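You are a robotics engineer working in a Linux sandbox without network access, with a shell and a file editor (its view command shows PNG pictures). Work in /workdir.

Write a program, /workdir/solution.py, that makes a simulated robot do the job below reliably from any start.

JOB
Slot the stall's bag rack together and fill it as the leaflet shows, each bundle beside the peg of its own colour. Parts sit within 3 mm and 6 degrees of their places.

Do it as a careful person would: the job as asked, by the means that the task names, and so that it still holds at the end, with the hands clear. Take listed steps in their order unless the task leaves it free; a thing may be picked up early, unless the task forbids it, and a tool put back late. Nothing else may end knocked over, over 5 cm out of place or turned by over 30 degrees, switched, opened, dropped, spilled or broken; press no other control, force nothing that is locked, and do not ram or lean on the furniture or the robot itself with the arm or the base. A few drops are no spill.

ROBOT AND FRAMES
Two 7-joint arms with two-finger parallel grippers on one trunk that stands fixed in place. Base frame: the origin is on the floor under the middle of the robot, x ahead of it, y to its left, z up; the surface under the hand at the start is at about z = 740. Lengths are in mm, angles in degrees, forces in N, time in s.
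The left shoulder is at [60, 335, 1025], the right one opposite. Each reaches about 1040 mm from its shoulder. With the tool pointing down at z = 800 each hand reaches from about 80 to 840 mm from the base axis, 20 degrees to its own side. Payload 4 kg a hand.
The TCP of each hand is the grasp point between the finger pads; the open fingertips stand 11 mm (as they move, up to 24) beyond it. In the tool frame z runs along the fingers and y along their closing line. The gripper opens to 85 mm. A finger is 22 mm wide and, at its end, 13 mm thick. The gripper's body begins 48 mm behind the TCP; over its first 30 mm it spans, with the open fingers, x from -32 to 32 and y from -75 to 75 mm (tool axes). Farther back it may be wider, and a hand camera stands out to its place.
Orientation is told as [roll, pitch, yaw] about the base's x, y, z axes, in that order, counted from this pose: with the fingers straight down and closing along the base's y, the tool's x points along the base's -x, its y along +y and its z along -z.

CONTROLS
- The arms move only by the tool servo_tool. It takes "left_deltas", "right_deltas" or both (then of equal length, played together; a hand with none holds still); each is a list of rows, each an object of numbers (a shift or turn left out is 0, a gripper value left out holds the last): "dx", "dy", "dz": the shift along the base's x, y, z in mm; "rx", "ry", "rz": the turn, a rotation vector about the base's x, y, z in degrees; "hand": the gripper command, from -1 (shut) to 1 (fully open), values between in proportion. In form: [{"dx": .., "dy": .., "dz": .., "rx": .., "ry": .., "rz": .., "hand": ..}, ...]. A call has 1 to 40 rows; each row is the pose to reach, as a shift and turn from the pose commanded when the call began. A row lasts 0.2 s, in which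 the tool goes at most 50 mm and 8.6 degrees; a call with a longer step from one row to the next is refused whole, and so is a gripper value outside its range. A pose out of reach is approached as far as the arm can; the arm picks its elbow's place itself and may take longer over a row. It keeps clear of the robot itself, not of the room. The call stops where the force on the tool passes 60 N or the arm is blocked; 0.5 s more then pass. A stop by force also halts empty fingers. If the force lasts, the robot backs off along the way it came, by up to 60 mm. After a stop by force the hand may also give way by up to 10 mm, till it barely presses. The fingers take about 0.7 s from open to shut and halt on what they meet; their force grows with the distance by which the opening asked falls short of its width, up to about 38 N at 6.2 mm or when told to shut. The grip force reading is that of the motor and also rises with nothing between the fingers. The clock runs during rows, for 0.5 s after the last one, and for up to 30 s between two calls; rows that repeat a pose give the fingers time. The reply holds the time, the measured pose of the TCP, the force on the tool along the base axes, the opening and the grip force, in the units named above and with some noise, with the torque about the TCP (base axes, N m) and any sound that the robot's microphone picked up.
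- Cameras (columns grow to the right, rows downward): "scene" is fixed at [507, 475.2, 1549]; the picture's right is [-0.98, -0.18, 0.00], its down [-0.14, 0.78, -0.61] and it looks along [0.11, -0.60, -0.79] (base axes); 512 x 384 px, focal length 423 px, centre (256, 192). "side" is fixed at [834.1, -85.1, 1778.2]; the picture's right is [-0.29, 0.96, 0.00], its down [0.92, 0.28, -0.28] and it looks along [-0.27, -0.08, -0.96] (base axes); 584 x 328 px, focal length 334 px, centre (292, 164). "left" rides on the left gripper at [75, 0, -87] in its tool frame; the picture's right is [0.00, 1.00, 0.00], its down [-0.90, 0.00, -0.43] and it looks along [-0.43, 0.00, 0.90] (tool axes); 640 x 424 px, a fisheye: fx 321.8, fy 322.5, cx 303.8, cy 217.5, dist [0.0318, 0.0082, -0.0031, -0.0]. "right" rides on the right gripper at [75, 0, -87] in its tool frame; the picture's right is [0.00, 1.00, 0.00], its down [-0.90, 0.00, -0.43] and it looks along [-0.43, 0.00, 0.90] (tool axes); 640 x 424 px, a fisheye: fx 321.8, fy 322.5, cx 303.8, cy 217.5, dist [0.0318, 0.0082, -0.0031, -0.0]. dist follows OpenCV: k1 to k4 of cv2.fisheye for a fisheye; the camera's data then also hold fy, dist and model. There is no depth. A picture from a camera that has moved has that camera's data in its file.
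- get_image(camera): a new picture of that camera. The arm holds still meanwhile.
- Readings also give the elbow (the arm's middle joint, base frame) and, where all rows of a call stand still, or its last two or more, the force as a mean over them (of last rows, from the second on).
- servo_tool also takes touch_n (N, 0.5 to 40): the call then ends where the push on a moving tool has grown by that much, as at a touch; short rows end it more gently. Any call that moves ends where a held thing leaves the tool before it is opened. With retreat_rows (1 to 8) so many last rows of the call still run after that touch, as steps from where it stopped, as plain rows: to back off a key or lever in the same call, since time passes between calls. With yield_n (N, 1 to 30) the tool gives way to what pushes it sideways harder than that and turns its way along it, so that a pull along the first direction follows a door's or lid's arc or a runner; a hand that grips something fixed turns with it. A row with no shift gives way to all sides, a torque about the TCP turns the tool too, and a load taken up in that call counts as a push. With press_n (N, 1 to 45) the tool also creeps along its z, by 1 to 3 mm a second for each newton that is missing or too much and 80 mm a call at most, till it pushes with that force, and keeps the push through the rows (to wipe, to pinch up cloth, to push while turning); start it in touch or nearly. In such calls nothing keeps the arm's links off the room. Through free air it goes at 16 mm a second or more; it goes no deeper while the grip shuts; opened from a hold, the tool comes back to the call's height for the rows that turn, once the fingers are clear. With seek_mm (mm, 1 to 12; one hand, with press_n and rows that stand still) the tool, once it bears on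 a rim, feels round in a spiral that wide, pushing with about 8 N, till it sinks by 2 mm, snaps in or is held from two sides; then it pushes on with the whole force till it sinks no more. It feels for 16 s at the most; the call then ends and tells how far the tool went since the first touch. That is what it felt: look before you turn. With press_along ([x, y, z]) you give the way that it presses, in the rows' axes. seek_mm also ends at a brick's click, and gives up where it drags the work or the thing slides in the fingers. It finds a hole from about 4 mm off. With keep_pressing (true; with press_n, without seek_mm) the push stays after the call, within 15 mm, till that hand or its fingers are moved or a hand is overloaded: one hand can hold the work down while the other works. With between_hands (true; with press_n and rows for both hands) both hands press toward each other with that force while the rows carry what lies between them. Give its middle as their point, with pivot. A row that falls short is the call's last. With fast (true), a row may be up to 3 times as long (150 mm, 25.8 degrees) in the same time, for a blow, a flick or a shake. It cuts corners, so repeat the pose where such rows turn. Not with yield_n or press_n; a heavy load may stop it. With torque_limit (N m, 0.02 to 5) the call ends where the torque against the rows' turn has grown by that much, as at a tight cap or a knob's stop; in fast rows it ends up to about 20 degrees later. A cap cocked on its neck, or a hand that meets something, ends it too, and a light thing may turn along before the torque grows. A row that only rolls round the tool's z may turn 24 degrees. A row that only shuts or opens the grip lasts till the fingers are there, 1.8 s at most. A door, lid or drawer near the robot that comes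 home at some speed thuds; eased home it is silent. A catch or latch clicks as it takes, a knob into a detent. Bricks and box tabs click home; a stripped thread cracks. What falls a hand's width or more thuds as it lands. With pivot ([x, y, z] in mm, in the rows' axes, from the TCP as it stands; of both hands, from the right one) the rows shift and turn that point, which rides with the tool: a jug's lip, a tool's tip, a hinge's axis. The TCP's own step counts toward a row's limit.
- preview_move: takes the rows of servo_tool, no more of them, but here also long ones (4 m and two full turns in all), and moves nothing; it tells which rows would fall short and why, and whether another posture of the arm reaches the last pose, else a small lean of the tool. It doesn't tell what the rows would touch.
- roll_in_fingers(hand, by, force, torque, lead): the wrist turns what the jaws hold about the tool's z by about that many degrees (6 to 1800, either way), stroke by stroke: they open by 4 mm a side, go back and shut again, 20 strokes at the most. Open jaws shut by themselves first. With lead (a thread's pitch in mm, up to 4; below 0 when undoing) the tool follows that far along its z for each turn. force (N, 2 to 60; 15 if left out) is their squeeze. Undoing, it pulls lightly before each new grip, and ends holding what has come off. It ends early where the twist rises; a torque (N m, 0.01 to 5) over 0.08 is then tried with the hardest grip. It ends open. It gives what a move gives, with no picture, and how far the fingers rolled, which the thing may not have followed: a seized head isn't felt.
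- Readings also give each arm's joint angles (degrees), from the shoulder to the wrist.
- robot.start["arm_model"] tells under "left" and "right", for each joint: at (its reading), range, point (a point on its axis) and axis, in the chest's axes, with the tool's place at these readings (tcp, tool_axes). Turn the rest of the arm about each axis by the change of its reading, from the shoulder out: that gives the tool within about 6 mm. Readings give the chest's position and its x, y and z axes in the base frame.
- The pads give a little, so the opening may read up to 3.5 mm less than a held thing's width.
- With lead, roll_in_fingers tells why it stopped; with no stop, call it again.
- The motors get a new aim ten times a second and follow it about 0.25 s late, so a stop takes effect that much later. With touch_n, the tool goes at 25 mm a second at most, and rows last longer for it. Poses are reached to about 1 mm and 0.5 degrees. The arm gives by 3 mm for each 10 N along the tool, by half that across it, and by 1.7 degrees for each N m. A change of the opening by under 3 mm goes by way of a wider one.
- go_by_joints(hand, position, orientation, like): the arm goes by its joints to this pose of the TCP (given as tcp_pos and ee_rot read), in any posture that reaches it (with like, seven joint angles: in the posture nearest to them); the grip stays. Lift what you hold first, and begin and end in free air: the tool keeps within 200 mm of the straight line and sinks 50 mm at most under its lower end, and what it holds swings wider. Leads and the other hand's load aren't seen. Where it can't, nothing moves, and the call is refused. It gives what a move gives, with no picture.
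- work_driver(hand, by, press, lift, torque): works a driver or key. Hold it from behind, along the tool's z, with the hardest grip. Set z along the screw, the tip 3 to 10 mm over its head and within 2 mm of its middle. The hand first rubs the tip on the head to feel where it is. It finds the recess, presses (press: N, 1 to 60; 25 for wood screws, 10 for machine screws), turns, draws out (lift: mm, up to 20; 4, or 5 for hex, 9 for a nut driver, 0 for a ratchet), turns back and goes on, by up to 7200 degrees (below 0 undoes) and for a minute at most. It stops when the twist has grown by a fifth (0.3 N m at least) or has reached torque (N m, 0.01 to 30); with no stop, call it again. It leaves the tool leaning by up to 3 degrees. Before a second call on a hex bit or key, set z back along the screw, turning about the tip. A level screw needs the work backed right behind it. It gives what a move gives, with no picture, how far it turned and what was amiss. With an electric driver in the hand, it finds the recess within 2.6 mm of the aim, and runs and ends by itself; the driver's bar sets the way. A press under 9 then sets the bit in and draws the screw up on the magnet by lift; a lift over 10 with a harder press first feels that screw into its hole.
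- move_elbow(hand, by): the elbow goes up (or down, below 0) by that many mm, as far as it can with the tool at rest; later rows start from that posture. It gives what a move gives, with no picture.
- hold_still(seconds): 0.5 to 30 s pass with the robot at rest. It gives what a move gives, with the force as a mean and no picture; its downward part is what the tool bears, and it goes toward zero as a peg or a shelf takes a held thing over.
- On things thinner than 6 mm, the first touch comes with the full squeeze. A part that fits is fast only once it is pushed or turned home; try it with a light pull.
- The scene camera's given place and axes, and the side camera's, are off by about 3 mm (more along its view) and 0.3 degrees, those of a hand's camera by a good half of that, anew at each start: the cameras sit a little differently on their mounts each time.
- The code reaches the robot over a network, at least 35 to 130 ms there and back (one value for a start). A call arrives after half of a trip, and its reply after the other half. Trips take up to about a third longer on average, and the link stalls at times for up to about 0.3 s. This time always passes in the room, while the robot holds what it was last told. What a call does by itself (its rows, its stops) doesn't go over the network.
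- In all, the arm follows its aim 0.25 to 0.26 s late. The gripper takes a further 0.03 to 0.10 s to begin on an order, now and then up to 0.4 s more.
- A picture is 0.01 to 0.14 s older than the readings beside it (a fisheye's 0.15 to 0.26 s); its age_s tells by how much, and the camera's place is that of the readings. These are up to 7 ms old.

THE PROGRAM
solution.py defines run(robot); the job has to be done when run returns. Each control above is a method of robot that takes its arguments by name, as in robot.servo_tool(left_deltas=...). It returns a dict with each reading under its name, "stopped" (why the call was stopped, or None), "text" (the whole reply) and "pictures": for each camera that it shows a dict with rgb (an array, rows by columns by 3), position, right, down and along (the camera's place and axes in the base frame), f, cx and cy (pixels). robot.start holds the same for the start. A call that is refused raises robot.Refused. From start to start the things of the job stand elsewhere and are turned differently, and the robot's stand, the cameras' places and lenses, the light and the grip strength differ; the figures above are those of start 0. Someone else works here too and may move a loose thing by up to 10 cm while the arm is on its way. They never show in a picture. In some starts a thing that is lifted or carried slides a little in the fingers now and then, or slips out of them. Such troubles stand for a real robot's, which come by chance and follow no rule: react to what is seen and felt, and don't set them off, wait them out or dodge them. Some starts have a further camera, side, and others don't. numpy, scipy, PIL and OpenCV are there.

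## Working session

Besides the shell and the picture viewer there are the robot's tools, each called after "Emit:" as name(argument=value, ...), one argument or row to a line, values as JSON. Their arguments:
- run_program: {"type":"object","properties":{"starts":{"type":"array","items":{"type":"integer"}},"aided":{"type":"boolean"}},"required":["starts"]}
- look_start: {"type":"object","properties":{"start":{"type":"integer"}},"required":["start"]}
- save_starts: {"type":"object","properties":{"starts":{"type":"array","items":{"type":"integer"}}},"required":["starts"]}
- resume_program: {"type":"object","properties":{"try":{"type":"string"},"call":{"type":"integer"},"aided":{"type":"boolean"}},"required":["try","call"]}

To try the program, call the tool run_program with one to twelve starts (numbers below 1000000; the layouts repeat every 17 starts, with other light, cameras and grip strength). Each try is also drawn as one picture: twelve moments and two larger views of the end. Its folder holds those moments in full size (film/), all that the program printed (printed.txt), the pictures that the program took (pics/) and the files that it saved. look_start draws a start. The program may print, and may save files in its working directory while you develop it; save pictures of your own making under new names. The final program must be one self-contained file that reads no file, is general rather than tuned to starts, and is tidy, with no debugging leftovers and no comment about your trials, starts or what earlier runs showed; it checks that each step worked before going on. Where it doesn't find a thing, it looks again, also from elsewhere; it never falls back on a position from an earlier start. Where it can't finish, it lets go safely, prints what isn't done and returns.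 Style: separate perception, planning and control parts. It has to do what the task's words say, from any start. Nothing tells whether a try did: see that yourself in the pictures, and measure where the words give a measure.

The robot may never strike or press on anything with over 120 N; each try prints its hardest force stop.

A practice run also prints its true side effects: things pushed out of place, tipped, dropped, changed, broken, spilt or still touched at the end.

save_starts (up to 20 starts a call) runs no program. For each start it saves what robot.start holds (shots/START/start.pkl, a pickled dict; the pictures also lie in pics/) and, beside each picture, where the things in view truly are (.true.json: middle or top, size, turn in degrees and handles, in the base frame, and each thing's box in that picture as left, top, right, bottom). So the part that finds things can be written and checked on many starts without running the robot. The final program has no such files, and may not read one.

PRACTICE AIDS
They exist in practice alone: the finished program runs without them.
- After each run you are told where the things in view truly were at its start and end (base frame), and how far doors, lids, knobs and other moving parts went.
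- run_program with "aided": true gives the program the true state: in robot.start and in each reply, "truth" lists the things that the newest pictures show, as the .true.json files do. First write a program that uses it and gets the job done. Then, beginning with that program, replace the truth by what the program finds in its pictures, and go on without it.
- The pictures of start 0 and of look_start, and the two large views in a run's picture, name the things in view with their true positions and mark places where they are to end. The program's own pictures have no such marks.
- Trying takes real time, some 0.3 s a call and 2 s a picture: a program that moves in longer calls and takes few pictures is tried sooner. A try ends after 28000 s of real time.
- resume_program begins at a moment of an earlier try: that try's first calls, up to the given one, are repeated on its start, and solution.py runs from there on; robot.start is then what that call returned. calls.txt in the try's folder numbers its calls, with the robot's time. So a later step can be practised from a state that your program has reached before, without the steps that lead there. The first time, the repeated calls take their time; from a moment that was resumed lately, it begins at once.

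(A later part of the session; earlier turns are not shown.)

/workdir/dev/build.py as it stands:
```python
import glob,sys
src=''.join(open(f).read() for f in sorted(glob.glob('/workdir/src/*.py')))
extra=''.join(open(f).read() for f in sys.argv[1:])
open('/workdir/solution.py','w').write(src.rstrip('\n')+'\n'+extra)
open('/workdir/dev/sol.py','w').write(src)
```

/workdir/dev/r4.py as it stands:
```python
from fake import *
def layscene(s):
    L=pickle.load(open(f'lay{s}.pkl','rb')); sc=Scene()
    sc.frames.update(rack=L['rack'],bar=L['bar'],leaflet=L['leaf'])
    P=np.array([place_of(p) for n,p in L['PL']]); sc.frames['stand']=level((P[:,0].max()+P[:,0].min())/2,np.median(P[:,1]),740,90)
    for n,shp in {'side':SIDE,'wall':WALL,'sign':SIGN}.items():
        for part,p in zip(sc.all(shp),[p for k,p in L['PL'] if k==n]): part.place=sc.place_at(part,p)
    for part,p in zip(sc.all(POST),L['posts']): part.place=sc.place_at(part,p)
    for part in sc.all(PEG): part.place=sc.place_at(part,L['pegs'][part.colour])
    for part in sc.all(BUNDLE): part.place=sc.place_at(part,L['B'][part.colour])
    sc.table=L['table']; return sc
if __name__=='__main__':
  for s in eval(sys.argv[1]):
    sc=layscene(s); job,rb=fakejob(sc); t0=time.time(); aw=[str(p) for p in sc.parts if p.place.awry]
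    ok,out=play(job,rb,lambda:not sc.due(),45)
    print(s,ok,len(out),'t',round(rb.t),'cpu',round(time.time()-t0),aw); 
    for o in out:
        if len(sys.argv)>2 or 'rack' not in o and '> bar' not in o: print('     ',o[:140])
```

```bash
cd /workdir; cat src/70_job.py
```

```text
# ======================================================================================================
# The job
# ======================================================================================================

class Job:
    HOVERS = (50.0, 16.0)             # how far above its first possible contact a held part is looked at
    LEFT_STOPS = ((-80, 250, 90), (100, 250, 90), (60, 230, 180), (0, 300, 270))
    RIGHT_STOPS = ((0, -60, 90), (-130, -350, 90), (0, -350, 90), (130, -350, 90), (120, -300, 180), (100, -230, 270),
                   (-80, -230, 270))
    LAST_STOPS = ((-30, -130, 270), (30, -60, 180), (-30, 40, 90))
    MOST_STEPS, MOST_TROUBLES = 80, 7

    def __init__(self, robot):
        self.robot = robot
        self.hands = self.left, self.right = Hand(robot, 'left'), Hand(robot, 'right')
        self.left.other, self.right.other = self.right, self.left
        self.scene = Scene()
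        self.observer = Observer(self.scene)
        self.planner = Planner(self.scene, [self.left.arm, self.right.arm])
        self.surveys = 0
        self.stale = False            # whether the table is to be looked over as soon as the hands are empty

    def hand_of(self, arm):
        return self.left if arm is self.left.arm else self.right

    # ---- getting about

    def way(self, hand, goal, opening=None):
        """The legs of a clear way to a pose, direct or round by the hand's own side; None if there is none."""
        arm, other = hand.arm, hand.other
        room = hand.body(opening), self.scene.obstacles(), other.boxes() + other.load().at(other.pose)
        goal = arm.pulled_in(goal)
        if legs := route(arm, hand.pose, goal, *room, hand.spin):
            return legs
        back = route(arm, arm.parked(), goal, *room, None)
        out = back and route(arm, hand.pose, arm.parked(), *room, hand.spin)
        return out and out + back

    def park(self, hand):
        """Send a hand aside; it goes by its joints if it finds no plain way, or if it is empty and its shoulder wound up."""
        legs = self.way(hand, hand.arm.parked())
        if not (legs and hand.follow(legs)) or (hand.wound_up and not hand.part):
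            hand.rise(max(TABLE + 290 - hand.pose[2, 3], 0))
            hand.swing_to(hand.arm.parked())

    def travel(self, hand, goal, opening=None):
        """Take a hand to a pose by a clear way, sending the other hand aside if need be."""
        if hand.wound_up and not hand.part:
            self.park(hand)
        other, legs = hand.other, self.way(hand, goal, opening)
        crossing = hand.arm.sign * (goal[1, 3] - other.pose[1, 3]) < 0
        if legs is None or crossing and not other.part:
            self.park(other)
            legs = self.way(hand, goal, opening)
        if legs is None and not self.way(hand, hand.arm.parked()):
            self.park(hand)
            legs = self.way(hand, goal, opening)
        if legs is None:
            raise Setback(f'no clear way for the {hand.side} hand')
        arrived = hand.follow(legs, opening)
        self.check_grip(hand)
        if not arrived:
            raise Setback(f'the {hand.side} hand fell short')

    def check_grip(self, hand):
        if hand.part and not hand.holds(hand.span):
            part, hand.part = hand.part, None
            self.scene.lose(part, hand.pose @ hand.grip)
            print('LOST', part, 'width', hand.width, 'at', place_of(hand.pose).round())  # DBG
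            raise Lost(f'the {part} slipped out')

    # ---- looking

    def fixed_shots(self, pictures):
        arms = self.left.boxes() + self.right.boxes()
        return [Shot(picture, arms) for name, picture in pictures.items() if name not in ('left', 'right')]

    def tour(self, hand, centre, stops):
        """Pictures from above, at stops given as x and y from a centre, and yaw; a blocked stop is left out."""
        shots = []
        for x, y, yaw in stops:
            goal = level(centre[0] + x, centre[1] + y, TABLE + 250 + 130 * bool(hand.part), yaw) @ DOWN
            while hand.arm.margin(goal) < 10 and goal[0, 3] > 400:
                goal = shift(-10) @ goal
            with contextlib.suppress(Setback):
                self.travel(hand, goal, None if hand.part else 85.0)
                shots.append(hand.look())
        return shots

    def first_look(self):
        """Locate the hands' cameras on their mounts; returns the pictures of the start."""
        pictures = self.robot.start['pictures']
        for hand in self.hands:
            mount = camera_mount(pictures[hand.side], hand.pose)
            hand.mount = hand.mount if mount is None else mount
        shots = [hand.shot_of(pictures[hand.side]) for hand in self.hands] + self.fixed_shots(pictures)
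        self.observer.find_rack(shots)
        return shots

    def survey(self, others):
        """Look over the whole table, each time from slightly other places, and find anew all that is not seated."""
        scene, observer = self.scene, self.observer
        for hand in self.hands:
            if hand.pose[2, 3] < TABLE + 220:
                hand.rise(TABLE + 240 - hand.pose[2, 3])
        centre = place_of(scene.middle()) + apply(turn(Z, 137 * self.surveys), 30 * X) * bool(self.surveys)
        shots = self.tour(self.left, centre, self.LEFT_STOPS) + self.tour(self.right, centre, self.RIGHT_STOPS)
        self.surveys, self.stale = self.surveys + 1, False
        if not observer.find_rack(shots):
            raise Lost('the base is not to be seen')
        observer.recheck(shots)
        observer.find_missing(shots)
        print('missing', [str(part) for part in scene.parts if not part.place], list(scene.frames))  # DBG
        for part in scene.parts:
            if not part.place and not part.held:
                self.search(part, shots)
        scene.table = table_map([*shots, *others], scene.boxes())

    def inspect(self):
        """Look over the finished rack; tells whether all that can work loose still sits as it should."""
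        hand = self.left if self.scene.frames['rack'][1, 0] > 0 else self.right          # the one on the pegs' side
        stops = np.multiply(self.LAST_STOPS, (1, -hand.arm.sign, -hand.arm.sign))
        shots = self.observer.tie(self.tour(hand, place_of(self.scene.middle()), stops))
        for part in self.scene.parts:
            if part.shape in (SIDE, WALL) or self.observer.check_place(part, part.seat, shots, 0.6):
                continue
            if not self.observer.confirm(part, shots):
                self.scene.lose(part)
                raise Lost(f'the {part} is no longer in its place')
        return not self.scene.due()

    def search(self, part, shots):
        """Look from all round for a part that the survey has not found standing."""
        observer = self.observer
        shots = observer.tie(shots)
        guess = observer.locate_fallen(part, shots)
        for pose in (guess and guess.pose, part.last):
            if pose is not None and not part.place:
                closer = observer.tie(self.circle(place_of(pose)))
                observer.find_fallen(part, shots, closer)
        print('FOUND', part, part.place and (place_of(self.scene.pose(part.place)).round(), self.scene.pose(part.place)[2, :3].round(2), part.place.frame, part.place.awry, round(part.place.depth)))  # DBG

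    def circle(self, spot):
        """Pictures of a place on the table from all round."""
        shots = []
        hands = [hand for hand in self.hands if not hand.part]
        for eyes in np.split(eyes_round(np.r_[spot[:2], TABLE + 50], 330, (30,)), 6):
            for hand, pose in self.planner.lookouts([(hand, hand.arm, hand.pose) for hand in hands], eyes, spot)[:4]:
                try:
                    self.travel(hand, pose, 85.0)
                except Setback:
                    continue
                shots.append(hand.look())
                break
        return shots

    def watch(self, hand):
        """Bring the other hand to where it sees the part that this one holds; tells whether there is such a place."""
        watcher = hand.other
        if watcher.wound_up:
            self.park(watcher)
        posts = self.planner.watchposts(watcher.arm, watcher.pose, hand.part, hand.pose @ hand.grip, hand.pose, hand.boxes())
        for post in posts[:6]:
            if distance(post, watcher.pose) < 0.01 and watcher.width > 80:
                return True
            if legs := self.way(watcher, post, 85.0):
                return watcher.follow(legs, 85.0)
        return False

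    def look_at(self, hand, target, watched):
        """Pictures of a place from the working hand and the watching one, tied to the place's fixture."""
        shots = [hand.look()] + ([hand.other.look()] if watched else [])
        if target.frame == 'table':
            return shots
        tied = self.observer.register(target.frame, shots, hand.load().at(hand.pose).grown(1.0))
        if not tied:
            raise Lost(f'the {target.frame} is not where it was')
        return tied

    # ---- one move

    def reach_for(self, hand, move, way_out):
        """Bring the open fingers round a part, looking at it on the way; returns the part's pose as gripped."""
        scene, part = self.scene, move.part
        planned = scene.pose(part.place)
        tool = scene.frames[part.place.frame] @ move.pick.local @ move.grasp
        height = max(45.0, TABLE + BUNDLE.size[2] + 40 - tool[2, 3]) if move.target else APPROACH
        self.travel(hand, shift(*height * way_out) @ tool, move.pick.opening)
        for above in (35.0, 0.0) if height > 75 else (0.0,):
            if not self.observer.confirm(part, [hand.look()]):
                scene.lose(part)
                raise Lost(f'the {part} is not where it was')
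            goal = scene.pose(part.place) @ inv(planned) @ tool
            if distance(goal, tool) > 6 or length(untwist(inv(tool) @ goal)[3:]) > 12:
                raise Setback(f'the {part} has moved')
            hand.glide(shift(*(place_of(hand.pose - goal) @ way_out - 3) * way_out) @ goal)
            stop = shift(*above * way_out) @ goal
            if move.target:
                clear = hand.feel(stop, 5.0) or distance(hand.pose, stop) < 4.5
            else:
                clear = self.sound(hand, stop, finger_reach(move.width) - finger_reach(move.pick.opening))
            if not clear:
                self.planner.blocked.append(goal)
                hand.feel(shift(*40 * way_out) @ hand.pose, 15.0)
                raise Lost(f'the fingers met something on their way to the {part}')
        return goal @ inv(move.grasp)

    def sound(self, hand, goal, growth):
        """Go to a pose where the fingertips, which grow longer as they shut, will just clear what the part lies on."""
        if hand.feel(goal @ shift(z=-6), 4.0):
            hand.advance(growth + 9, 3.0, 2.0)
        print('   sounded', untwist(inv(goal) @ hand.pose).round(1), round(growth, 1))  # DBG
        hand.advance(-growth - 0.5)
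        return distance(hand.pose, goal) < 4

    def pick(self, hand, move):
        """Grip a part and lift it clear."""
        part = move.part
        way_out = Z if move.target else -(self.scene.frames[part.place.frame] @ move.pick.local @ move.grasp)[:3, 2]
        gripped, depth = self.reach_for(hand, move, way_out), part.place.depth
        hand.shut()
        print('   width', hand.width)  # DBG
        fits = hand.holds(move.width, 3.0 if move.target or part.shape is PEG else 10.0)
        if fits or part.shape is PEG and hand.width > 5:
            hand.take(part, move.grasp, move.width if fits else 2 * PEG.STEM_RADIUS, gripped)
            free = hand.rise(depth + 10, 20.0) or (not move.target and hand.advance(-30.0, 20.0))
            if free and not move.target:
                hand.rise(90.0)
            self.check_grip(hand)
            if free:
                return None if fits else self.lay_down(hand)
            hand.part = None
            self.scene.lose(part, gripped)
        hand.open(move.pick.opening)
        hand.feel(shift(*50 * way_out) @ hand.pose, 15.0)
        raise Lost(f'the {part} could not be lifted')

    def examine(self, hand):
        """See how a part is held that was not gripped in the usual way, or that may have shifted since."""
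        watched = self.watch(hand)
        if not watched:
            x, y, z = place_of(self.scene.middle()) + 330 * Z - place_of(hand.pose)
            self.travel(hand, shift(min(x, 0), y + 60 * hand.arm.sign, z) @ hand.pose)
            watched = self.watch(hand)
        shots = [hand.look()] + ([hand.other.look()] if watched else [])
        hand.grip = self.observer.examine(hand.part, hand.pose, hand.grip, shots)

    def take_over(self, hand, move):
        """Take a part from the other hand in mid-air."""
        giver, part = hand.other, move.part
        turned = inv(giver.grip) @ inv(move.offer) @ move.pick.local
        ready = move.pick.local @ move.grasp @ shift(z=-MEETING_APPROACH)
        self.travel(giver, move.offer)
        self.travel(hand, ready, move.pick.opening)
        self.travel(giver, move.offer)
        if distance(hand.pose, ready) > 15:
            raise Setback('the hands found no way to meet')
        grip = self.observer.in_hand(part, giver.pose, giver.grip, [giver.look(), hand.look()])
        giver.grip = giver.grip if grip is None else grip
        gripped = giver.pose @ giver.grip @ turned
        goal = gripped @ move.grasp
        if hand.glide(goal @ shift(z=-50)) and hand.feel(goal, 4.0):
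            hand.shut()
        print('   taken', hand.width, untwist(inv(goal) @ hand.pose).round(1), hand.reading('wrist_force'))  # DBG
        if not hand.holds(move.width, 3.0):
            hand.open(move.pick.opening)
            hand.glide(goal @ shift(z=-MEETING_APPROACH))
            self.check_grip(giver)
            raise Setback(f'the {part} could not be handed over')
        giver.open(giver.width + 14)
        giver.part = None
        hand.take(part, move.grasp, move.width, gripped)
        giver.advance(-APPROACH)
        giver.glide(giver.pose @ shift(z=APPROACH - MEETING_APPROACH))
        self.check_grip(hand)

    def sight(self, hand, target, option, watched):
        """Measure the held part and its place; returns the tool's pose with the part in it, and whether it was seen."""
        shots = self.look_at(hand, target, watched)
        grip = self.observer.in_hand(hand.part, hand.pose, hand.grip, shots)
        hand.grip = hand.grip if grip is None else grip
        return self.scene.frames[target.frame] @ option.local @ inv(hand.grip), grip is not None

    def align(self, hand, target, option, height, watched):
        """Bring the held part to a height over its place, by sight; returns the tool's pose with the part in it."""
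        goal = self.scene.frames[target.frame] @ option.local @ inv(hand.grip)
        for _ in range(3):
            hand.feel(shift(z=height) @ goal, 8.0)
            self.check_grip(hand)
            before, (goal, _) = goal, self.sight(hand, target, option, watched)
            change = untwist(inv(before) @ goal)
            print('   change', change.round(1))  # DBG
            if length(change[:3]) < 4 and length(change[3:]) < 1.5:
                break
        return goal

    def lower(self, hand, goal, target, option):
        """Lower the held part to a tool pose, feeling for the way in where it bears early; tells whether it got there."""
        def short():
            return hand.pose[2, 3] - goal[2, 3]

        hand.feel(shift(z=max(target.depth, option.drop) + 6) @ goal, 6.0)
        if option.drop:
            return hand.feel(shift(z=option.drop) @ goal, 5.0, 3.0)
        hand.feel(shift(z=-12) @ goal, 5.0, 3.0)
        for _ in range(2):
            self.check_grip(hand)
            before = short()
            print('   short', round(short(), 1), (place_of(hand.pose) - place_of(goal)).round(1))  # DBG
            if before < 2.5 or not target.depth:
                break
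            hand.seek(3.0)
            print('   sought', round(short(), 1), (place_of(hand.pose) - place_of(goal)).round(1))  # DBG
            if short() > before - 2:
                break
        return short() < 6.5

    def put(self, hand, target, option):
        """Set the held part into a place, let go of it and check where it rests."""
        scene, part = self.scene, hand.part
        high, low = max(target.depth, option.drop) + np.array(self.HOVERS)
        self.travel(hand, shift(z=high) @ scene.frames[target.frame] @ option.local @ inv(hand.grip))
        watched = self.watch(hand)
        for attempt in range(4):
            if attempt != 1:
                self.align(hand, target, option, high, watched)
            goal = self.align(hand, target, option, low, watched)
            if self.lower(hand, goal, target, option):
                goal, seen = self.sight(hand, target, option, watched)
                error = untwist(inv(shift(z=option.drop) @ goal @ hand.grip) @ hand.pose @ hand.grip)
                print('   home', seen, error.round(1))  # DBG
                if not target.depth or (length(error[:2]) < 5 and abs(error[2]) < 6.5 and length(error[3:]) < 5):
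                    break
            hand.rise(low - (hand.pose[2, 3] - goal[2, 3]), 25.0)
            self.check_grip(hand)
        else:
            self.stale = True
            raise Setback(f'the {part} does not go in')
        if part.shape is not BUNDLE:
            hand.feel(shift(z=-15) @ hand.pose, 9.0, 2.5)
        hand.open(option.opening)
        place = Place(target.frame, option.local, target.depth)
        hand.part, part.held, part.place = None, False, place
        hand.rise(45.0)
        if not self.observer.check_place(part, place, self.look_at(hand, target, watched)):
            scene.lose(part)
            raise Lost(f'the {part} is not where it was put')
        if part.place is not place and target.frame != 'table':
            raise Setback(f'the {part} does not sit right')

    def lay_down(self, hand):
        """Lay a held part that can go nowhere else on the bare table, however it hangs."""
        part, goal = hand.part, self.planner.last_resort(hand.arm, hand.part, hand.grip, hand.width)
        self.travel(hand, shift(z=25) @ goal)
        hand.feel(shift(z=-15) @ goal, 4.0)
        hand.open(min(hand.width + 20, 85))
        hand.part = None
        self.scene.lose(part, hand.pose @ hand.grip)
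        hand.rise(80.0)
        raise Lost(f'the {part} had to be laid down')

    def shove(self, hand, move):
        """Slide a fallen part along with the shut fingers."""
        scene, part = self.scene, move.part
        planned = scene.pose(part.place)
        self.travel(hand, planned @ move.grasp @ shift(z=-APPROACH), 0.0)
        self.observer.confirm(part, [hand.look()])
        start = shift(*place_of(scene.pose(part.place) - planned)) @ planned @ move.grasp
        hand.glide(start @ shift(z=3 - APPROACH))
        scene.lose(part)
        if self.sound(hand, start, 1.0) or move.drag:
            if move.drag:
                hand.glide(shift(z=-6) @ hand.pose)
                print('   pressing', hand.reading('wrist_force'))  # DBG
            hand.feel(shift(*move.slide) @ hand.pose, 8.0)
            part.last = shift(*place_of(hand.pose - start)[:2]) @ part.last
            print('   shoved', place_of(hand.pose - start).round(), move.slide.round(), move.drag, hand.reading('wrist_force'))  # DBG
            hand.feel(shift(*-8 * unit(move.slide) * (not move.drag) + 8 * Z * move.drag) @ hand.pose, 8.0)
        hand.advance(-APPROACH)
        raise Lost(f'the {part} had to be slid along')

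    def make(self, move):
        hand = self.hand_of(move.arm)
        print('MOVE', move.part, hand.side, 'pick' * bool(move.pick), 'offer' * (move.offer is not None), move.target and (move.target.frame, place_of(move.target.local).round().tolist(), move.put.drop), 'pad', apply(move.grasp, 14 * Z).round(), move.grasp[:3, 2].round(1), round(move.cost), 't', self.left.readings['t'])  # DBG
        try:
            if move.slide is not None:
                self.shove(hand, move)
            elif move.offer is not None:
                self.take_over(hand, move)
            elif move.pick:
                self.pick(hand, move)
            if move.target:
                self.put(hand, move.target, move.put)
        except Setback:
            self.planner.failed(move)
            raise

    # ---- the steps

    def step(self, troubles):
        """Make one move: on with a part that is held, or else the next that the leaflet asks for."""
        for hand in self.hands:
            if hand.part:
                move = None
                if len(troubles) < 4:
                    self.examine(hand)
                    self.check_grip(hand)
                    regrip = bool(troubles) and not isinstance(troubles[-1], Lost)
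                    move = self.planner.onward(hand.part, hand.arm, inv(hand.grip), max(hand.span, hand.width), regrip)
                return self.make(move) if move else self.lay_down(hand)
        move = self.planner.next_move()
        if move is None:
            raise Lost(f'no way was found to bring the {self.scene.due()[0]} into the rack')
        return self.make(move)

    def debug_hook(self):  # DBG
        pass  # DBG

    def work(self):
        """Go through the leaflet's steps, one move at a time; troubles are the setbacks since the last good move."""
        troubles = []
        for _ in range(self.MOST_STEPS):
            try:
                lost = bool(troubles) and isinstance(troubles[-1], Lost)
                if lost or not self.surveys or self.stale and not any(hand.part for hand in self.hands):
                    self.survey([] if self.surveys else self.first_look())
                    self.debug_hook()  # DBG
                if not self.scene.due() and self.inspect():
                    return
                self.step(troubles)
                troubles = []
            except (Setback, self.robot.Refused) as setback:
                troubles.append(setback)
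                print('Setback:', setback)
                if len(troubles) > self.MOST_TROUBLES:
                    return

    def finish(self):
        """Let go of anything still held, take the hands clear, and tell how the job stands."""
        for hand in self.hands:
            with contextlib.suppress(Setback, self.robot.Refused):
                if hand.part:
                    self.lay_down(hand)
            with contextlib.suppress(Setback, self.robot.Refused):
                self.park(hand)
        left = [str(part) for part in self.scene.parts if not part.seat]
        print(f'Not done; not in the rack: {", ".join(left)}.' if left else 'Done: the rack is built and filled.')


def run(robot):
    job = Job(robot)
    try:
        job.work()
    finally:
        job.finish()
```

```bash
cd /workdir; grep -E "True|False|bundle" /tmp/r4a.txt | tail -6; ps aux | grep r4.py | grep -v grep | wc -l; grep -c Recorder solution.py
```

```text
      orange bundle right w34 c19 pad[ 0  0 32] z[ 0.  0. -1.] y[0. 1. 0.] lean 0 o54 -> rack[  0. -72.  52.]
12 True 24 t 787 cpu 126 []
      red bundle right w34 c23 pad[ 0  0 38] z[ 0.  0. -1.] y[0. 1. 0.] lean 0 o46 -> rack[ 0. 72. 52.]
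      green bundle right w34 c19 pad[ 0  0 32] z[ 0.  0. -1.] y[0. 1. 0.] lean 0 o68 -> rack[ 0. 24. 52.]
      purple bundle right w34 c19 pad[ 0  0 32] z[ 0.  0. -1.] y[0. 1. 0.] lean 0 o68 -> rack[  0. -24.  52.]
      orange bundle right w34 c19 pad[ 0  0 32] z[ 0.  0. -1.] y[0. 1. 0.] lean 0 o68 -> rack[  0. -72.  52.]
0
2
```

```bash
cd /workdir; rm -rf /tmp/slots; python3 dev/build.py dev/wrap.py; df -h /workdir | tail -1
```

```text
/dev/vda        252G  7.5G   74G  10% /
```

Emit:
run_program(
  starts=[132,119,120,121,122,124,125],
  aided=true,
)

```text
start 132: the program ran to its end; ended at 1731 s after 835 calls; force stops 0; side effects: none; picture: runs/021_start132/film.png
truly, at the start (base frame, mm): rack base middle [543.0, -54.0, 751.0], turned 90.0 degrees; cross wall middle [360.0, 225.0, 778.0], turned -90.0 degrees; cross wall middle [400.0, 225.0, 778.0], turned -90.0 degrees; cross wall middle [440.0, 225.0, 778.0], turned -90.0 degrees; cross wall middle [480.0, 222.0, 778.0], turned -89.0 degrees; cross wall middle [520.0, 225.0, 778.0], turned -90.0 degrees; slotted side middle [560.0, 225.0, 780.0], turned -90.0 degrees; slotted side middle [600.0, 225.0, 780.0], turned -90.0 degrees; stall sign middle [642.0, 225.0, 781.0], turned -90.0 degrees; sign post middle [571.0, -220.0, 816.0], turned -90.0 degrees; sign post middle [623.0, -220.0, 816.0], turned -90.0 degrees; orange bag bundle middle [513.0, -357.0, 791.0], turned -91.0 degrees; orange marker peg middle [415.0, -220.0, 763.0], turned -90.0 degrees; purple bag bundle middle [388.0, -381.0, 791.0], turned -94.0 degrees; purple marker peg middle [519.0, -220.0, 763.0], turned -90.0 degrees; green bag bundle middle [750.0, -295.0, 791.0], turned 174.0 degrees
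truly, at the end (base frame, mm): rack base middle [542.0, -54.0, 751.0], turned 90.0 degrees; cross wall middle [459.0, -68.0, 794.0], turned 90.0 degrees; cross wall middle [555.0, -69.0, 794.0], turned -90.0 degrees; cross wall middle [507.0, -69.0, 794.0], turned -90.0 degrees; cross wall middle [651.0, -69.0, 794.0], turned 90.0 degrees; cross wall middle [603.0, -69.0, 794.0], turned 90.0 degrees; slotted side middle [555.0, 20.0, 782.0], turned 180.0 degrees; slotted side middle [555.0, -157.0, 782.0], turned 180.0 degrees; stall sign middle [424.0, -69.0, 885.0], turned -90.0 degrees; sign post middle [424.0, -9.0, 818.0], turned 90.0 degrees; sign post middle [424.0, -129.0, 818.0], turned -90.0 degrees; orange bag bundle middle [630.0, -70.0, 813.0], turned -90.0 degrees; orange marker peg middle [628.0, 54.0, 765.0], turned -90.0 degrees; purple bag bundle middle [580.0, -69.0, 813.0], turned -90.0 degrees; purple marker peg middle [580.0, 53.0, 765.0], turned 105.0 degrees; green bag bundle middle [530.0, -64.0, 813.0], turned 90.0 degrees
OFF post [ 4.2 -0.1 -0.6 -0.3 -0.  -0.6]
Setback: the post does not go in
OFF green bundle [ 4.7  1.3 -0.7  1.4 -0.4  0.1]
Setback: the green bundle does not sit right
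Setback: the purple bundle is not where it was
Setback: no way was found to bring the green bundle into the rack
Setback: no way was found to bring the green bundle into the rack
Setback: no way was found to bring the green bundle into the rack
Setback: no way was found to bring the green bundle into the rack
Setback: no way was found to bring the green bundle into the rack
Setback: no way was found to bring the green bundle into the rack
Setback: no way was found to bring the green bundle into the rack
Setback: no way was found to bring the green bundle into the rack
Not done; not in the rack: green bundle.
real 1948 cpu 295 calls 836

start 119: the program ran to its end; ended at 1024 s after 497 calls; force stops 0; side effects: none; picture: runs/021_start119/film.png
truly, at the start (base frame, mm): rack base middle [581.0, -138.0, 751.0], turned -90.0 degrees; cross wall middle [460.0, 125.0, 778.0], turned -90.0 degrees; cross wall middle [500.0, 125.0, 778.0], turned -90.0 degrees; cross wall middle [540.0, 125.0, 778.0], turned -90.0 degrees; cross wall middle [580.0, 125.0, 778.0], turned -90.0 degrees; cross wall middle [620.0, 125.0, 778.0], turned -90.0 degrees; slotted side middle [660.0, 125.0, 780.0], turned -90.0 degrees; slotted side middle [700.0, 125.0, 780.0], turned -90.0 degrees; stall sign middle [742.0, 125.0, 781.0], turned -90.0 degrees; sign post middle [671.0, -320.0, 816.0], turned -90.0 degrees; sign post middle [723.0, -320.0, 816.0], turned -90.0 degrees; orange bag bundle middle [604.0, -501.0, 791.0], turned -93.0 degrees; orange marker peg middle [515.0, -320.0, 763.0], turned -90.0 degrees; purple bag bundle middle [460.0, -493.0, 791.0], turned -70.0 degrees; purple marker peg middle [619.0, -320.0, 763.0], turned -90.0 degrees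; green bag bundle middle [765.0, -421.0, 791.0], turned -26.0 degrees
truly, at the end (base frame, mm): rack base middle [581.0, -138.0, 751.0], turned -90.0 degrees; cross wall middle [472.0, -123.0, 794.0], turned -90.0 degrees; cross wall middle [520.0, -122.0, 794.0], turned -90.0 degrees; cross wall middle [568.0, -123.0, 794.0], turned 90.0 degrees; cross wall middle [664.0, -123.0, 794.0], turned 90.0 degrees; cross wall middle [616.0, -123.0, 794.0], turned -90.0 degrees; slotted side middle [568.0, -211.0, 782.0], turned 0.0 degrees; slotted side middle [568.0, -34.0, 782.0], turned 180.0 degrees; stall sign middle [700.0, -123.0, 885.0], turned -90.0 degrees; sign post middle [700.0, -63.0, 818.0], turned -90.0 degrees; sign post middle [700.0, -183.0, 818.0], turned 90.0 degrees; orange bag bundle middle [497.0, -122.0, 813.0], turned 89.0 degrees; orange marker peg middle [497.0, -244.0, 765.0], turned 60.0 degrees; purple bag bundle middle [543.0, -121.0, 813.0], turned 89.0 degrees; purple marker peg middle [544.0, -245.0, 765.0], turned -45.0 degrees; green bag bundle middle [593.0, -119.0, 813.0], turned 89.0 degrees
Done: the rack is built and filled.
real 1198 cpu 166 calls 498

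start 120: the program ran to its end; ended at 1547 s after 721 calls; force stops 0; side effects: none; picture: runs/021_start120/film.png
truly, at the start (base frame, mm): rack base middle [610.0, 58.0, 751.0], turned -90.0 degrees; cross wall middle [460.0, 325.0, 778.0], turned -90.0 degrees; cross wall middle [500.0, 325.0, 778.0], turned -90.0 degrees; cross wall middle [540.0, 325.0, 778.0], turned -90.0 degrees; cross wall middle [580.0, 325.0, 778.0], turned -90.0 degrees; cross wall middle [620.0, 314.0, 778.0], turned -90.0 degrees; slotted side middle [660.0, 325.0, 780.0], turned -90.0 degrees; slotted side middle [700.0, 325.0, 780.0], turned -90.0 degrees; stall sign middle [742.0, 325.0, 781.0], turned -90.0 degrees; sign post middle [671.0, -120.0, 816.0], turned -90.0 degrees; sign post middle [723.0, -120.0, 816.0], turned -90.0 degrees; orange bag bundle middle [629.0, -330.0, 791.0], turned -96.0 degrees; orange marker peg middle [500.0, -161.0, 749.0], turned -144.0 degrees; purple bag bundle middle [473.0, -255.0, 791.0], turned -90.0 degrees; purple marker peg middle [641.0, -197.0, 757.0], turned 123.0 degrees; green bag bundle middle [805.0, -259.0, 791.0], turned -133.0 degrees
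truly, at the end (base frame, mm): rack base middle [608.0, 56.0, 751.0], turned -91.0 degrees; cross wall middle [691.0, 70.0, 794.0], turned 89.0 degrees; cross wall middle [499.0, 74.0, 794.0], turned 89.0 degrees; cross wall middle [547.0, 73.0, 794.0], turned 89.0 degrees; cross wall middle [595.0, 72.0, 794.0], turned -91.0 degrees; cross wall middle [643.0, 71.0, 794.0], turned -91.0 degrees; slotted side middle [593.0, -17.0, 782.0], turned -1.0 degrees; slotted side middle [596.0, 160.0, 782.0], turned -1.0 degrees; stall sign middle [727.0, 68.0, 885.0], turned -91.0 degrees; sign post middle [728.0, 129.0, 818.0], turned -91.0 degrees; sign post middle [726.0, 9.0, 818.0], turned -91.0 degrees; orange bag bundle middle [524.0, 74.0, 813.0], turned 88.0 degrees; orange marker peg middle [521.0, -49.0, 765.0], turned 130.0 degrees; purple bag bundle middle [572.0, 72.0, 813.0], turned 89.0 degrees; purple marker peg middle [569.0, -50.0, 765.0], turned -42.0 degrees; green bag bundle middle [621.0, 72.0, 813.0], turned -92.0 degrees
Setback: the fingers met something on their way to the purple peg
LOST purple peg width 0.0 at [ 620. -149.  927.]
Setback: the purple peg slipped out
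LOST green bundle width 0.0 at [ 799. -264. 1054.]
Setback: the green bundle slipped out
Done: the rack is built and filled.
real 1746 cpu 299 calls 722

start 121: the program ran to its end; ended at 1376 s after 626 calls; force stops 0; side effects: none; picture: runs/021_start121/film.png
truly, at the start (base frame, mm): rack base middle [477.0, -128.0, 751.0], turned -90.0 degrees; cross wall middle [360.0, 125.0, 778.0], turned -90.0 degrees; cross wall middle [400.0, 125.0, 778.0], turned -90.0 degrees; cross wall middle [440.0, 125.0, 778.0], turned -90.0 degrees; cross wall middle [480.0, 125.0, 778.0], turned -90.0 degrees; cross wall middle [520.0, 125.0, 778.0], turned -90.0 degrees; slotted side middle [560.0, 125.0, 780.0], turned -90.0 degrees; slotted side middle [600.0, 125.0, 780.0], turned -90.0 degrees; stall sign middle [642.0, 125.0, 781.0], turned -90.0 degrees; sign post middle [571.0, -320.0, 816.0], turned -90.0 degrees; sign post middle [623.0, -320.0, 816.0], turned -90.0 degrees; orange bag bundle middle [551.0, -462.0, 791.0], turned -90.0 degrees; orange marker peg middle [443.0, -427.0, 757.0], turned -77.0 degrees; purple bag bundle middle [377.0, -504.0, 791.0], turned 86.0 degrees; purple marker peg middle [519.0, -320.0, 763.0], turned -90.0 degrees; green bag bundle middle [665.0, -452.0, 791.0], turned 126.0 degrees
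truly, at the end (base frame, mm): rack base middle [476.0, -129.0, 751.0], turned -89.0 degrees; cross wall middle [559.0, -113.0, 794.0], turned 91.0 degrees; cross wall middle [511.0, -114.0, 794.0], turned -89.0 degrees; cross wall middle [367.0, -115.0, 794.0], turned -89.0 degrees; cross wall middle [415.0, -115.0, 794.0], turned 91.0 degrees; cross wall middle [463.0, -114.0, 794.0], turned 91.0 degrees; slotted side middle [465.0, -203.0, 782.0], turned 1.0 degrees; slotted side middle [463.0, -26.0, 782.0], turned -179.0 degrees; stall sign middle [595.0, -114.0, 885.0], turned -89.0 degrees; sign post middle [594.0, -53.0, 818.0], turned -89.0 degrees; sign post middle [596.0, -173.0, 818.0], turned -89.0 degrees; orange bag bundle middle [392.0, -114.0, 813.0], turned 91.0 degrees; orange marker peg middle [393.0, -237.0, 765.0], turned -110.0 degrees; purple bag bundle middle [440.0, -116.0, 813.0], turned -89.0 degrees; purple marker peg middle [440.0, -236.0, 765.0], turned 46.0 degrees; green bag bundle middle [488.0, -115.0, 813.0], turned -89.0 degrees
LOST orange peg width 0.1 at [ 414. -334.  868.]
Setback: the orange peg slipped out
Setback: the orange peg had to be laid down
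LOST purple bundle width 0.0 at [ 377. -504. 1000.]
Setback: the purple bundle slipped out
Done: the rack is built and filled.
real 1522 cpu 225 calls 627

start 122: the program ran to its end; ended at 982 s after 505 calls; force stops 0; side effects: none; picture: runs/021_start122/film.png
truly, at the start (base frame, mm): rack base middle [533.0, 59.0, 751.0], turned -94.0 degrees; cross wall middle [410.0, 325.0, 778.0], turned -90.0 degrees; cross wall middle [450.0, 325.0, 778.0], turned -90.0 degrees; cross wall middle [490.0, 325.0, 778.0], turned -90.0 degrees; cross wall middle [530.0, 325.0, 778.0], turned -90.0 degrees; cross wall middle [570.0, 325.0, 778.0], turned -90.0 degrees; slotted side middle [610.0, 325.0, 780.0], turned -90.0 degrees; slotted side middle [650.0, 325.0, 780.0], turned -90.0 degrees; stall sign middle [692.0, 325.0, 781.0], turned -90.0 degrees; sign post middle [621.0, -120.0, 816.0], turned -90.0 degrees; sign post middle [673.0, -120.0, 816.0], turned -90.0 degrees; orange bag bundle middle [610.0, -249.0, 791.0], turned 36.0 degrees; orange marker peg middle [465.0, -120.0, 763.0], turned -90.0 degrees; purple bag bundle middle [423.0, -255.0, 791.0], turned -90.0 degrees; purple marker peg middle [569.0, -120.0, 763.0], turned -90.0 degrees; green bag bundle middle [784.0, -231.0, 791.0], turned -91.0 degrees
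truly, at the end (base frame, mm): rack base middle [533.0, 59.0, 751.0], turned -94.0 degrees; cross wall middle [473.0, 78.0, 794.0], turned 86.0 degrees; cross wall middle [425.0, 82.0, 794.0], turned 86.0 degrees; cross wall middle [521.0, 74.0, 794.0], turned -94.0 degrees; cross wall middle [569.0, 71.0, 794.0], turned -94.0 degrees; cross wall middle [617.0, 68.0, 794.0], turned -94.0 degrees; slotted side middle [528.0, 163.0, 782.0], turned 176.0 degrees; slotted side middle [515.0, -14.0, 782.0], turned 176.0 degrees; stall sign middle [652.0, 65.0, 885.0], turned 86.0 degrees; sign post middle [657.0, 125.0, 818.0], turned -94.0 degrees; sign post middle [648.0, 5.0, 818.0], turned -94.0 degrees; orange bag bundle middle [449.0, 81.0, 813.0], turned 85.0 degrees; orange marker peg middle [440.0, -41.0, 765.0], turned -95.0 degrees; purple bag bundle middle [497.0, 79.0, 813.0], turned 84.0 degrees; purple marker peg middle [488.0, -45.0, 765.0], turned -50.0 degrees; green bag bundle middle [545.0, 75.0, 813.0], turned -94.0 degrees
Done: the rack is built and filled.
real 1184 cpu 175 calls 506

start 124: the program ran to its end; ended at 1190 s after 552 calls; force stops 0; side effects: none; picture: runs/021_start124/film.png
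truly, at the start (base frame, mm): rack base middle [425.0, 19.0, 751.0], turned -90.0 degrees; cross wall middle [310.0, 275.0, 778.0], turned -90.0 degrees; cross wall middle [350.0, 275.0, 778.0], turned -90.0 degrees; cross wall middle [390.0, 275.0, 778.0], turned -90.0 degrees; cross wall middle [430.0, 275.0, 778.0], turned -90.0 degrees; cross wall middle [470.0, 275.0, 778.0], turned -90.0 degrees; slotted side middle [510.0, 275.0, 780.0], turned -90.0 degrees; slotted side middle [550.0, 275.0, 780.0], turned -90.0 degrees; stall sign middle [592.0, 275.0, 781.0], turned -90.0 degrees; sign post middle [521.0, -170.0, 816.0], turned -90.0 degrees; sign post middle [573.0, -170.0, 816.0], turned -90.0 degrees; orange bag bundle middle [477.0, -344.0, 791.0], turned -72.0 degrees; orange marker peg middle [380.0, -139.0, 757.0], turned 114.0 degrees; purple bag bundle middle [300.0, -316.0, 791.0], turned -79.0 degrees; purple marker peg middle [469.0, -170.0, 763.0], turned -90.0 degrees; green bag bundle middle [644.0, -294.0, 791.0], turned -40.0 degrees
truly, at the end (base frame, mm): rack base middle [417.0, 19.0, 751.0], turned -93.0 degrees; cross wall middle [357.0, 36.0, 794.0], turned -93.0 degrees; cross wall middle [310.0, 39.0, 794.0], turned -93.0 degrees; cross wall middle [405.0, 34.0, 794.0], turned -93.0 degrees; cross wall middle [453.0, 31.0, 794.0], turned -93.0 degrees; cross wall middle [501.0, 29.0, 794.0], turned 87.0 degrees; slotted side middle [400.0, -54.0, 782.0], turned -3.0 degrees; slotted side middle [410.0, 122.0, 782.0], turned -3.0 degrees; stall sign middle [536.0, 28.0, 885.0], turned 87.0 degrees; sign post middle [533.0, -32.0, 818.0], turned 87.0 degrees; sign post middle [539.0, 87.0, 818.0], turned -93.0 degrees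; orange bag bundle middle [334.0, 37.0, 813.0], turned 87.0 degrees; orange marker peg middle [327.0, -84.0, 765.0], turned -66.0 degrees; purple bag bundle middle [381.0, 37.0, 813.0], turned -93.0 degrees; purple marker peg middle [374.0, -86.0, 765.0], turned 42.0 degrees; green bag bundle middle [429.0, 34.0, 813.0], turned 87.0 degrees
LOST wall width 0.0 at [351. 251. 842.]
Setback: the wall slipped out
FOUND wall (array([350., 272., 779.]), array([-0.,  0.,  1.]), 'stand', False, 15)
Setback: the red bundle is not where it was
Done: the rack is built and filled.
real 1398 cpu 248 calls 553

start 125: the program ran to its end; ended at 1741 s after 725 calls; force stops 0; side effects: none; picture: runs/021_start125/film.png
truly, at the start (base frame, mm): rack base middle [620.0, -88.0, 751.0], turned -90.0 degrees; cross wall middle [510.0, 175.0, 778.0], turned -90.0 degrees; cross wall middle [550.0, 175.0, 778.0], turned -90.0 degrees; cross wall middle [590.0, 175.0, 778.0], turned -90.0 degrees; cross wall middle [630.0, 175.0, 778.0], turned -90.0 degrees; cross wall middle [670.0, 175.0, 778.0], turned -90.0 degrees; slotted side middle [710.0, 175.0, 780.0], turned -90.0 degrees; slotted side middle [750.0, 175.0, 780.0], turned -90.0 degrees; stall sign middle [792.0, 175.0, 781.0], turned -90.0 degrees; sign post middle [721.0, -270.0, 816.0], turned -90.0 degrees; sign post middle [773.0, -270.0, 816.0], turned -90.0 degrees; orange bag bundle middle [705.0, -397.0, 791.0], turned -94.0 degrees; orange marker peg middle [565.0, -270.0, 763.0], turned -90.0 degrees; purple bag bundle middle [527.0, -395.0, 791.0], turned 104.0 degrees; purple marker peg middle [670.0, -232.0, 749.0], turned 1.0 degrees; green bag bundle middle [836.0, -359.0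, 791.0], turned -165.0 degrees
truly, at the end (base frame, mm): rack base middle [619.0, -89.0, 751.0], turned -90.0 degrees; cross wall middle [654.0, -74.0, 794.0], turned 90.0 degrees; cross wall middle [606.0, -74.0, 794.0], turned 90.0 degrees; cross wall middle [702.0, -74.0, 794.0], turned -90.0 degrees; cross wall middle [510.0, -73.0, 794.0], turned -90.0 degrees; cross wall middle [558.0, -74.0, 794.0], turned -90.0 degrees; slotted side middle [607.0, 15.0, 782.0], turned 180.0 degrees; slotted side middle [606.0, -162.0, 782.0], turned 0.0 degrees; stall sign middle [737.0, -75.0, 885.0], turned -90.0 degrees; sign post middle [738.0, -14.0, 818.0], turned -90.0 degrees; sign post middle [737.0, -135.0, 818.0], turned -90.0 degrees; orange bag bundle middle [534.0, -75.0, 813.0], turned 90.0 degrees; orange marker peg middle [533.0, -195.0, 765.0], turned 180.0 degrees; purple bag bundle middle [583.0, -73.0, 813.0], turned -90.0 degrees; purple marker peg middle [581.0, -195.0, 765.0], turned 51.0 degrees; green bag bundle middle [630.0, -75.0, 813.0], turned -90.0 degrees
Setback: the purple peg had to be laid down
LOST purple peg width 0.0 at [ 554. -159.  920.]
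Setback: the purple peg slipped out
Setback: the purple peg had to be laid down
Setback: the fingers met something on their way to the side
Done: the rack is built and filled.
real 1998 cpu 507 calls 726
```

```bash
cd /workdir; cat src/20_shapes.py | sed -n 1,200p
```

```text
# ======================================================================================================
# The kit and the gripper
# ======================================================================================================

def segment(a, b, spacing=8.0):
    """Samples along a straight edge: rows of a point and the edge's direction."""
    a, b = np.asarray(a, float), np.asarray(b, float)
    count = max(2, int(round(length(b - a) / spacing)))
    inset = min(0.35, 2.0 / length(b - a))
    along = np.linspace(inset, 1 - inset, count)[:, None]
    return np.hstack([a + along * (b - a), np.tile(unit(b - a), (count, 1))])


def loop(corners, spacing=8.0):
    return np.vstack([segment(a, b, spacing) for a, b in zip(corners, np.roll(corners, -1, 0))])


def rectangle(x0, x1, y0, y1, z, spacing=8.0):
    return loop([(x0, y0, z), (x1, y0, z), (x1, y1, z), (x0, y1, z)], spacing)


def circle(x, y, z, radius, count=10):
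    a = np.arange(count) * 2 * np.pi / count
    return np.c_[x + radius * np.cos(a), y + radius * np.sin(a), z + 0 * a, -np.sin(a), np.cos(a), 0 * a]


def prism(outline, thickness, spacing=8.0):
    """The edges of an outline in the x-z plane that is extruded along y."""
    half = thickness / 2
    faces = [loop([(x, y, z) for x, z in outline], spacing) for y in (-half, half)]
    return np.vstack(faces + [segment((x, -half, z), (x, half, z), 1.5 + thickness / 12) for x, z in outline])


def notched(width, height, slots=(), slot_width=6.4, depth=0.0):
    """A plate's outline with slots cut from its top edge (depth > 0) or its bottom edge (depth < 0)."""
    w, h = width / 2, height / 2 * (-1 if depth < 0 else 1)
    outline = [(w, h), (w, -h), (-w, -h), (-w, h)]
    for x in slots:
        x0, x1 = x - slot_width / 2, x + slot_width / 2
        outline += [(x0, h), (x0, h - depth), (x1, h - depth), (x1, h)]
    return outline


class Shape:
    """A thing's model: the boxes that it fills and the edges that it shows."""

    def __init__(self, name, boxes, lines):
        self.name, self.boxes, self.lines = name, boxes, lines
        corners = boxes.corners()
        self.size = corners.max(0) - corners.min(0)
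        self.flips = [np.eye(4), turn(X, 180)]        # the ways round in which it fills the same box

    def edges(self, eye):
        """The edge samples that the thing itself leaves in sight of an eye, given in its own frame."""
        return self.lines[~self.boxes.grown(-0.4).hide(eye, self.lines[:, :3])]


def assembly(members):
    """Shapes, each given with its pose, as one shape."""
    lines = [np.c_[apply(pose, shape.lines[:, :3]), shape.lines[:, 3:] @ pose[:3, :3].T] for shape, pose in members]
    return Shape('assembly', sum((shape.boxes.at(pose) for shape, pose in members), Boxes()), np.vstack(lines))


class PegShape(Shape):
    """A round head on a stem; the origin is the middle of the head and the stem points along -z."""
    RADIUS, HALF, STEM_RADIUS, TIP = 9.5, 10.0, 4.0, -24.0

    def __init__(self):
        boxes = Boxes.spanning((-8.5, 8.5, -8.5, 8.5, -self.HALF, self.HALF), (-4, 4, -4, 4, self.TIP, -self.HALF))
        super().__init__('peg', boxes, np.zeros((0, 6)))
        self.size = np.array([19.0, 19.0, 34.0])

    def edges(self, eye):
        head = self.outline(eye, self.RADIUS, -self.HALF, self.HALF, 1.0)
        stem = self.outline(eye, self.STEM_RADIUS, self.TIP, -self.HALF, 0.5)
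        ray = eye - stem[:, :3]
        sight = stem[:, None, :3] + np.linspace(1, 30, 20)[:, None] * unit(ray)[:, None]
        hidden = ((length(sight[..., :2]) < self.RADIUS + 0.5) & (abs(sight[..., 2]) < self.HALF)).any(1)
        return np.vstack([head, stem[~hidden & (stem[:, 2] < -self.HALF - 1)]])

    @staticmethod
    def outline(eye, radius, low, high, bevel):
        toward = np.arctan2(eye[1], eye[0])
        spread = np.arccos(min(1.0, radius / max(length(eye[:2]), 1e-6)))
        rows = []
        for z, outward in ((low, -1), (high, 1)):
            rim = circle(0, 0, z - outward * bevel * 0.4, radius - bevel * 0.4, int(radius * 3))
            facing = rim[:, :2] @ eye[:2] > radius ** 2
            rows.append(rim[facing != ((eye[2] - z) * outward > 0)])
        if spread > 0.3:
            for a in (toward - spread, toward + spread):
                x, y = radius * np.cos(a), radius * np.sin(a)
                rows.append(segment((x, y, low), (x, y, high), 3.0))
        return np.vstack(rows)


def plate(name, width, thickness, height, **slots):
    boxes = Boxes([np.eye(4)], [(width / 2, thickness / 2, height / 2)])
    return Shape(name, boxes, prism(notched(width, height, **slots), thickness))


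COLOURS = ('red', 'green', 'purple', 'orange')        # from the sign's end to the front, as on the leaflet
# Paints, by hue, least saturation and how far brightness makes up for saturation (see tones_of).
PAINTS = {'red': (10, 0.45, 0), 'green': (-147, 0.3, 0), 'purple': (68, 0.33, 0), 'orange': (-54, 0.54, 0.7),
          'teal': (172, 0.22, 0), 'wood': (-52, 0.13, 0)}
WALL_Y = (96.0, 48.0, 0.0, -48.0, -96.0)
BAY_Y = (72.0, 24.0, -24.0, -72.0)
GROOVE_X, PEG_X, POST_X, POST_Y = 88.5, 122.0, 60.0, 132.0
BASE_HEIGHT, BAR_HEIGHT, SOCKET_DEPTH = 22.0, 20.0, 14.0
POST_SLOT, SIGN_NOTCH, BAND = 26.0, 12.0, 13.0
TABLE, STAND_FLOOR = 740.0, 6.0
WORKSPACE = (180, 980, -700, 560)
BAR_HOLES = (-130.0, -78.0, -26.0, 26.0)
BAR_POSTS = (78.0, 130.0)
STAND_SLOTS = np.arange(-140.0, 141.0, 40.0)

SIDE = plate('side', 228, 6, 68, slots=WALL_Y[::-1], slot_width=7.0, depth=27.0)
WALL = plate('wall', 208, 6, 64, slots=(-GROOVE_X, GROOVE_X), depth=-27.0)
SIGN = plate('sign', 200, 4, 70, slots=(-POST_X, POST_X), slot_width=16.4, depth=-SIGN_NOTCH)
SIGN.lines = np.vstack([SIGN.lines] + [                                # its printed panels
    loop([(-94.5, y, -19.6), (94.5, y, -19.6), (94.5, y, 29.5), (-94.5, y, 29.5)], 12.0) for y in (-2, 2)])
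POST = plate('post', 16, 16, 140, slots=(0,), slot_width=4.4, depth=POST_SLOT)
POST.lines = POST.lines[:, [1, 0, 2, 4, 3, 5]]                         # its slot runs along x, as the sign does
POST.flips = [flip @ turn(Z, degrees) for flip in POST.flips for degrees in (0, 90)]
BUNDLE = plate('bundle', 163, 34, 103)
BUNDLE.lines = np.vstack([BUNDLE.lines] + [                            # its band
    segment((x, y, z), end, spacing) for x in (-BAND, BAND) for y, z in ((-17, 51.5), (17, -51.5))
    for end, spacing in (((x, -y, z), 3.0), ((x, y, -z), 10.0))])
PEG = PegShape()

# The rack's frame lies on the base's top face, midway between the grooves: x toward the pegs, y toward the sign.
BASE_OUTLINE = (-107.75, 138.25, -126.0, 152.0)
BASE = Shape('base', Boxes.spanning((*BASE_OUTLINE, -BASE_HEIGHT, 0)), np.vstack(
    [rectangle(*BASE_OUTLINE, 0, 16.0)]
    + [rectangle(x - 3.2, x + 3.2, -114.2, 114.2, 0, 10.0) for x in (-GROOVE_X, GROOVE_X)]
    + [rectangle(x - 8.2, x + 8.2, POST_Y - 8.2, POST_Y + 8.2, 0, 4.0) for x in (-POST_X, POST_X)]
    + [circle(PEG_X, y, 0, 4.2) for y in BAY_Y]))
# The bar in which the pegs and posts are kept; its frame lies on its top face with x toward the posts.
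BAR = Shape('bar', Boxes.spanning((-154, 154, -20, 20, -BAR_HEIGHT, 0)), np.vstack(
    [rectangle(-154, 154, -20, 20, z, 14.0) for z in (0, -BAR_HEIGHT)] + [circle(x, 0, 0, 4.2) for x in BAR_HOLES]
    + [segment((x, -18, z), (x, 18, z), 2.5) for x in (-154, 154) for z in (0, -BAR_HEIGHT)]))

# The plates' stand; its frame lies on the table, with x along the plates.
STAND_COMBS = ((-48, -28), (28, 48))
STAND = Shape('stand', Boxes.spanning((-79.5, 79.5, -157.5, 157.5, 0, STAND_FLOOR),
                                      *((*comb, -157.5, 157.5, STAND_FLOOR, 22) for comb in STAND_COMBS)), np.vstack(
    [rectangle(-79.5, 79.5, -157.5, 157.5, STAND_FLOOR, 12.0)]
    + [rectangle(*comb, y + 4, y + 36, 22) for comb in STAND_COMBS for y in STAND_SLOTS[:-1]]))
# The leaflet's board; its frame lies midway on its foot, with z up the board and x out of its back.
LEAFLET = Shape('leaflet', Boxes.spanning((0, 4, -210, 210, 0, 300)),
                loop([(0, -210, 0), (0, 210, 0), (0, 210, 300), (0, -210, 300)], 14.0))
LEAFLET_LEAN = 30.0

# The table; its frame lies on its near edge, with x across the top.
TOP = Shape('table', Boxes.spanning((0, 1500, -1500, 1500, -TABLE, 0)), segment((0, -450, 0), (0, 450, 0), 10.0))

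# The edges of the open finger pads in the tool frame, by which a hand's camera is located on its mount.
PADS = Shape('pads', Boxes.spanning((0, 1, 0, 1, -301, -300)), np.vstack([
    segment(np.multiply(a, (1, side, 1)), np.multiply(b, (1, side, 1)), spacing)
    for side in (-1, 1) for a, b, spacing in (
        ((11, 42.9, -24), (11, 42.9, 8), 3), ((11, 49.6, -24), (11, 49.6, 8), 3),
        ((11, 42.9, 10.2), (11, 49.6, 10.2), 1.2), ((11, 42.9, -26.7), (11, 49.6, -26.7), 1.2),
        ((9, 42.6, 10.2), (-8, 42.6, 10.2), 2), ((-10.1, 42.6, -22), (-10.1, 42.6, 6), 3))]))
CAMERA_MOUNT = shift(75, 0, -87) @ turn(Y, -25.5) @ turn(Z, 90)
PAD_DEPTH = 14.0                                      # how far beyond the TCP the pads bear on a held part
DOWN = turn(Y, 180)                                   # the tool's axes with the fingers straight down


def finger_reach(width):
    """How far the fingertips stand beyond the TCP at an opening."""
    return float(np.interp(width, (0, 20, 35, 47, 65, 85), (24.0, 23.6, 22.5, 21.0, 17.3, 11.0)))


def sliding_freedoms(grip):
    """Which of a held part's six freedoms the pads leave open, given its pose in the tool frame."""
    closing = abs(grip[1, :3]) > 0.7
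    return np.r_[~closing, closing]


def gripper_boxes(width, back=0.0):
    """The hand at an opening, in the tool frame, with the room that it takes to draw back along its fingers."""
    y, tip = width / 2, finger_reach(width)
    pairs = [(-11, 11, y, y + 13, tip - 45, tip),                      # finger
             (-13, 13, y + 3, y + 32, tip - 57, tip - 43),             # its lever
             (-13, 13, y + 25, y + 35, tip - 57, tip - 27),            # the lever's heel
             (-19.5, 19.5, min(y + 3, 6), y + 17, -60, tip - 45),      # inner link
             (-15, 15, 57, 75, -95, -36),                              # outer link
             (-30, 30, 20, 40, -100, -62),                             # the palm's flank
             (-26, 26, 38, 45, -130, -95)]
    mirrored = [(x0, x1, -y1, -y0, z0, z1) for x0, x1, y0, y1, z0, z1 in pairs]
    spans = [*pairs, *mirrored,
             (-30, 30, -24, 24, -100, -49),                            # palm
             (-15, 15, -57, 57, -95, -72),
             (-38, 38, -38, 38, -310, -100),                           # wrist
             (-54, -29, -17, 17, -122, -82),
             (38, 99, -16, 16, -128, -90),                             # camera
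             (63, 90, -16, 16, -90, -83),
             (35, 82, -46, 46, -180, -128)]
    return Boxes.spanning(*(np.array(spans) - (0, 0, 0, 0, back, 0)))
```

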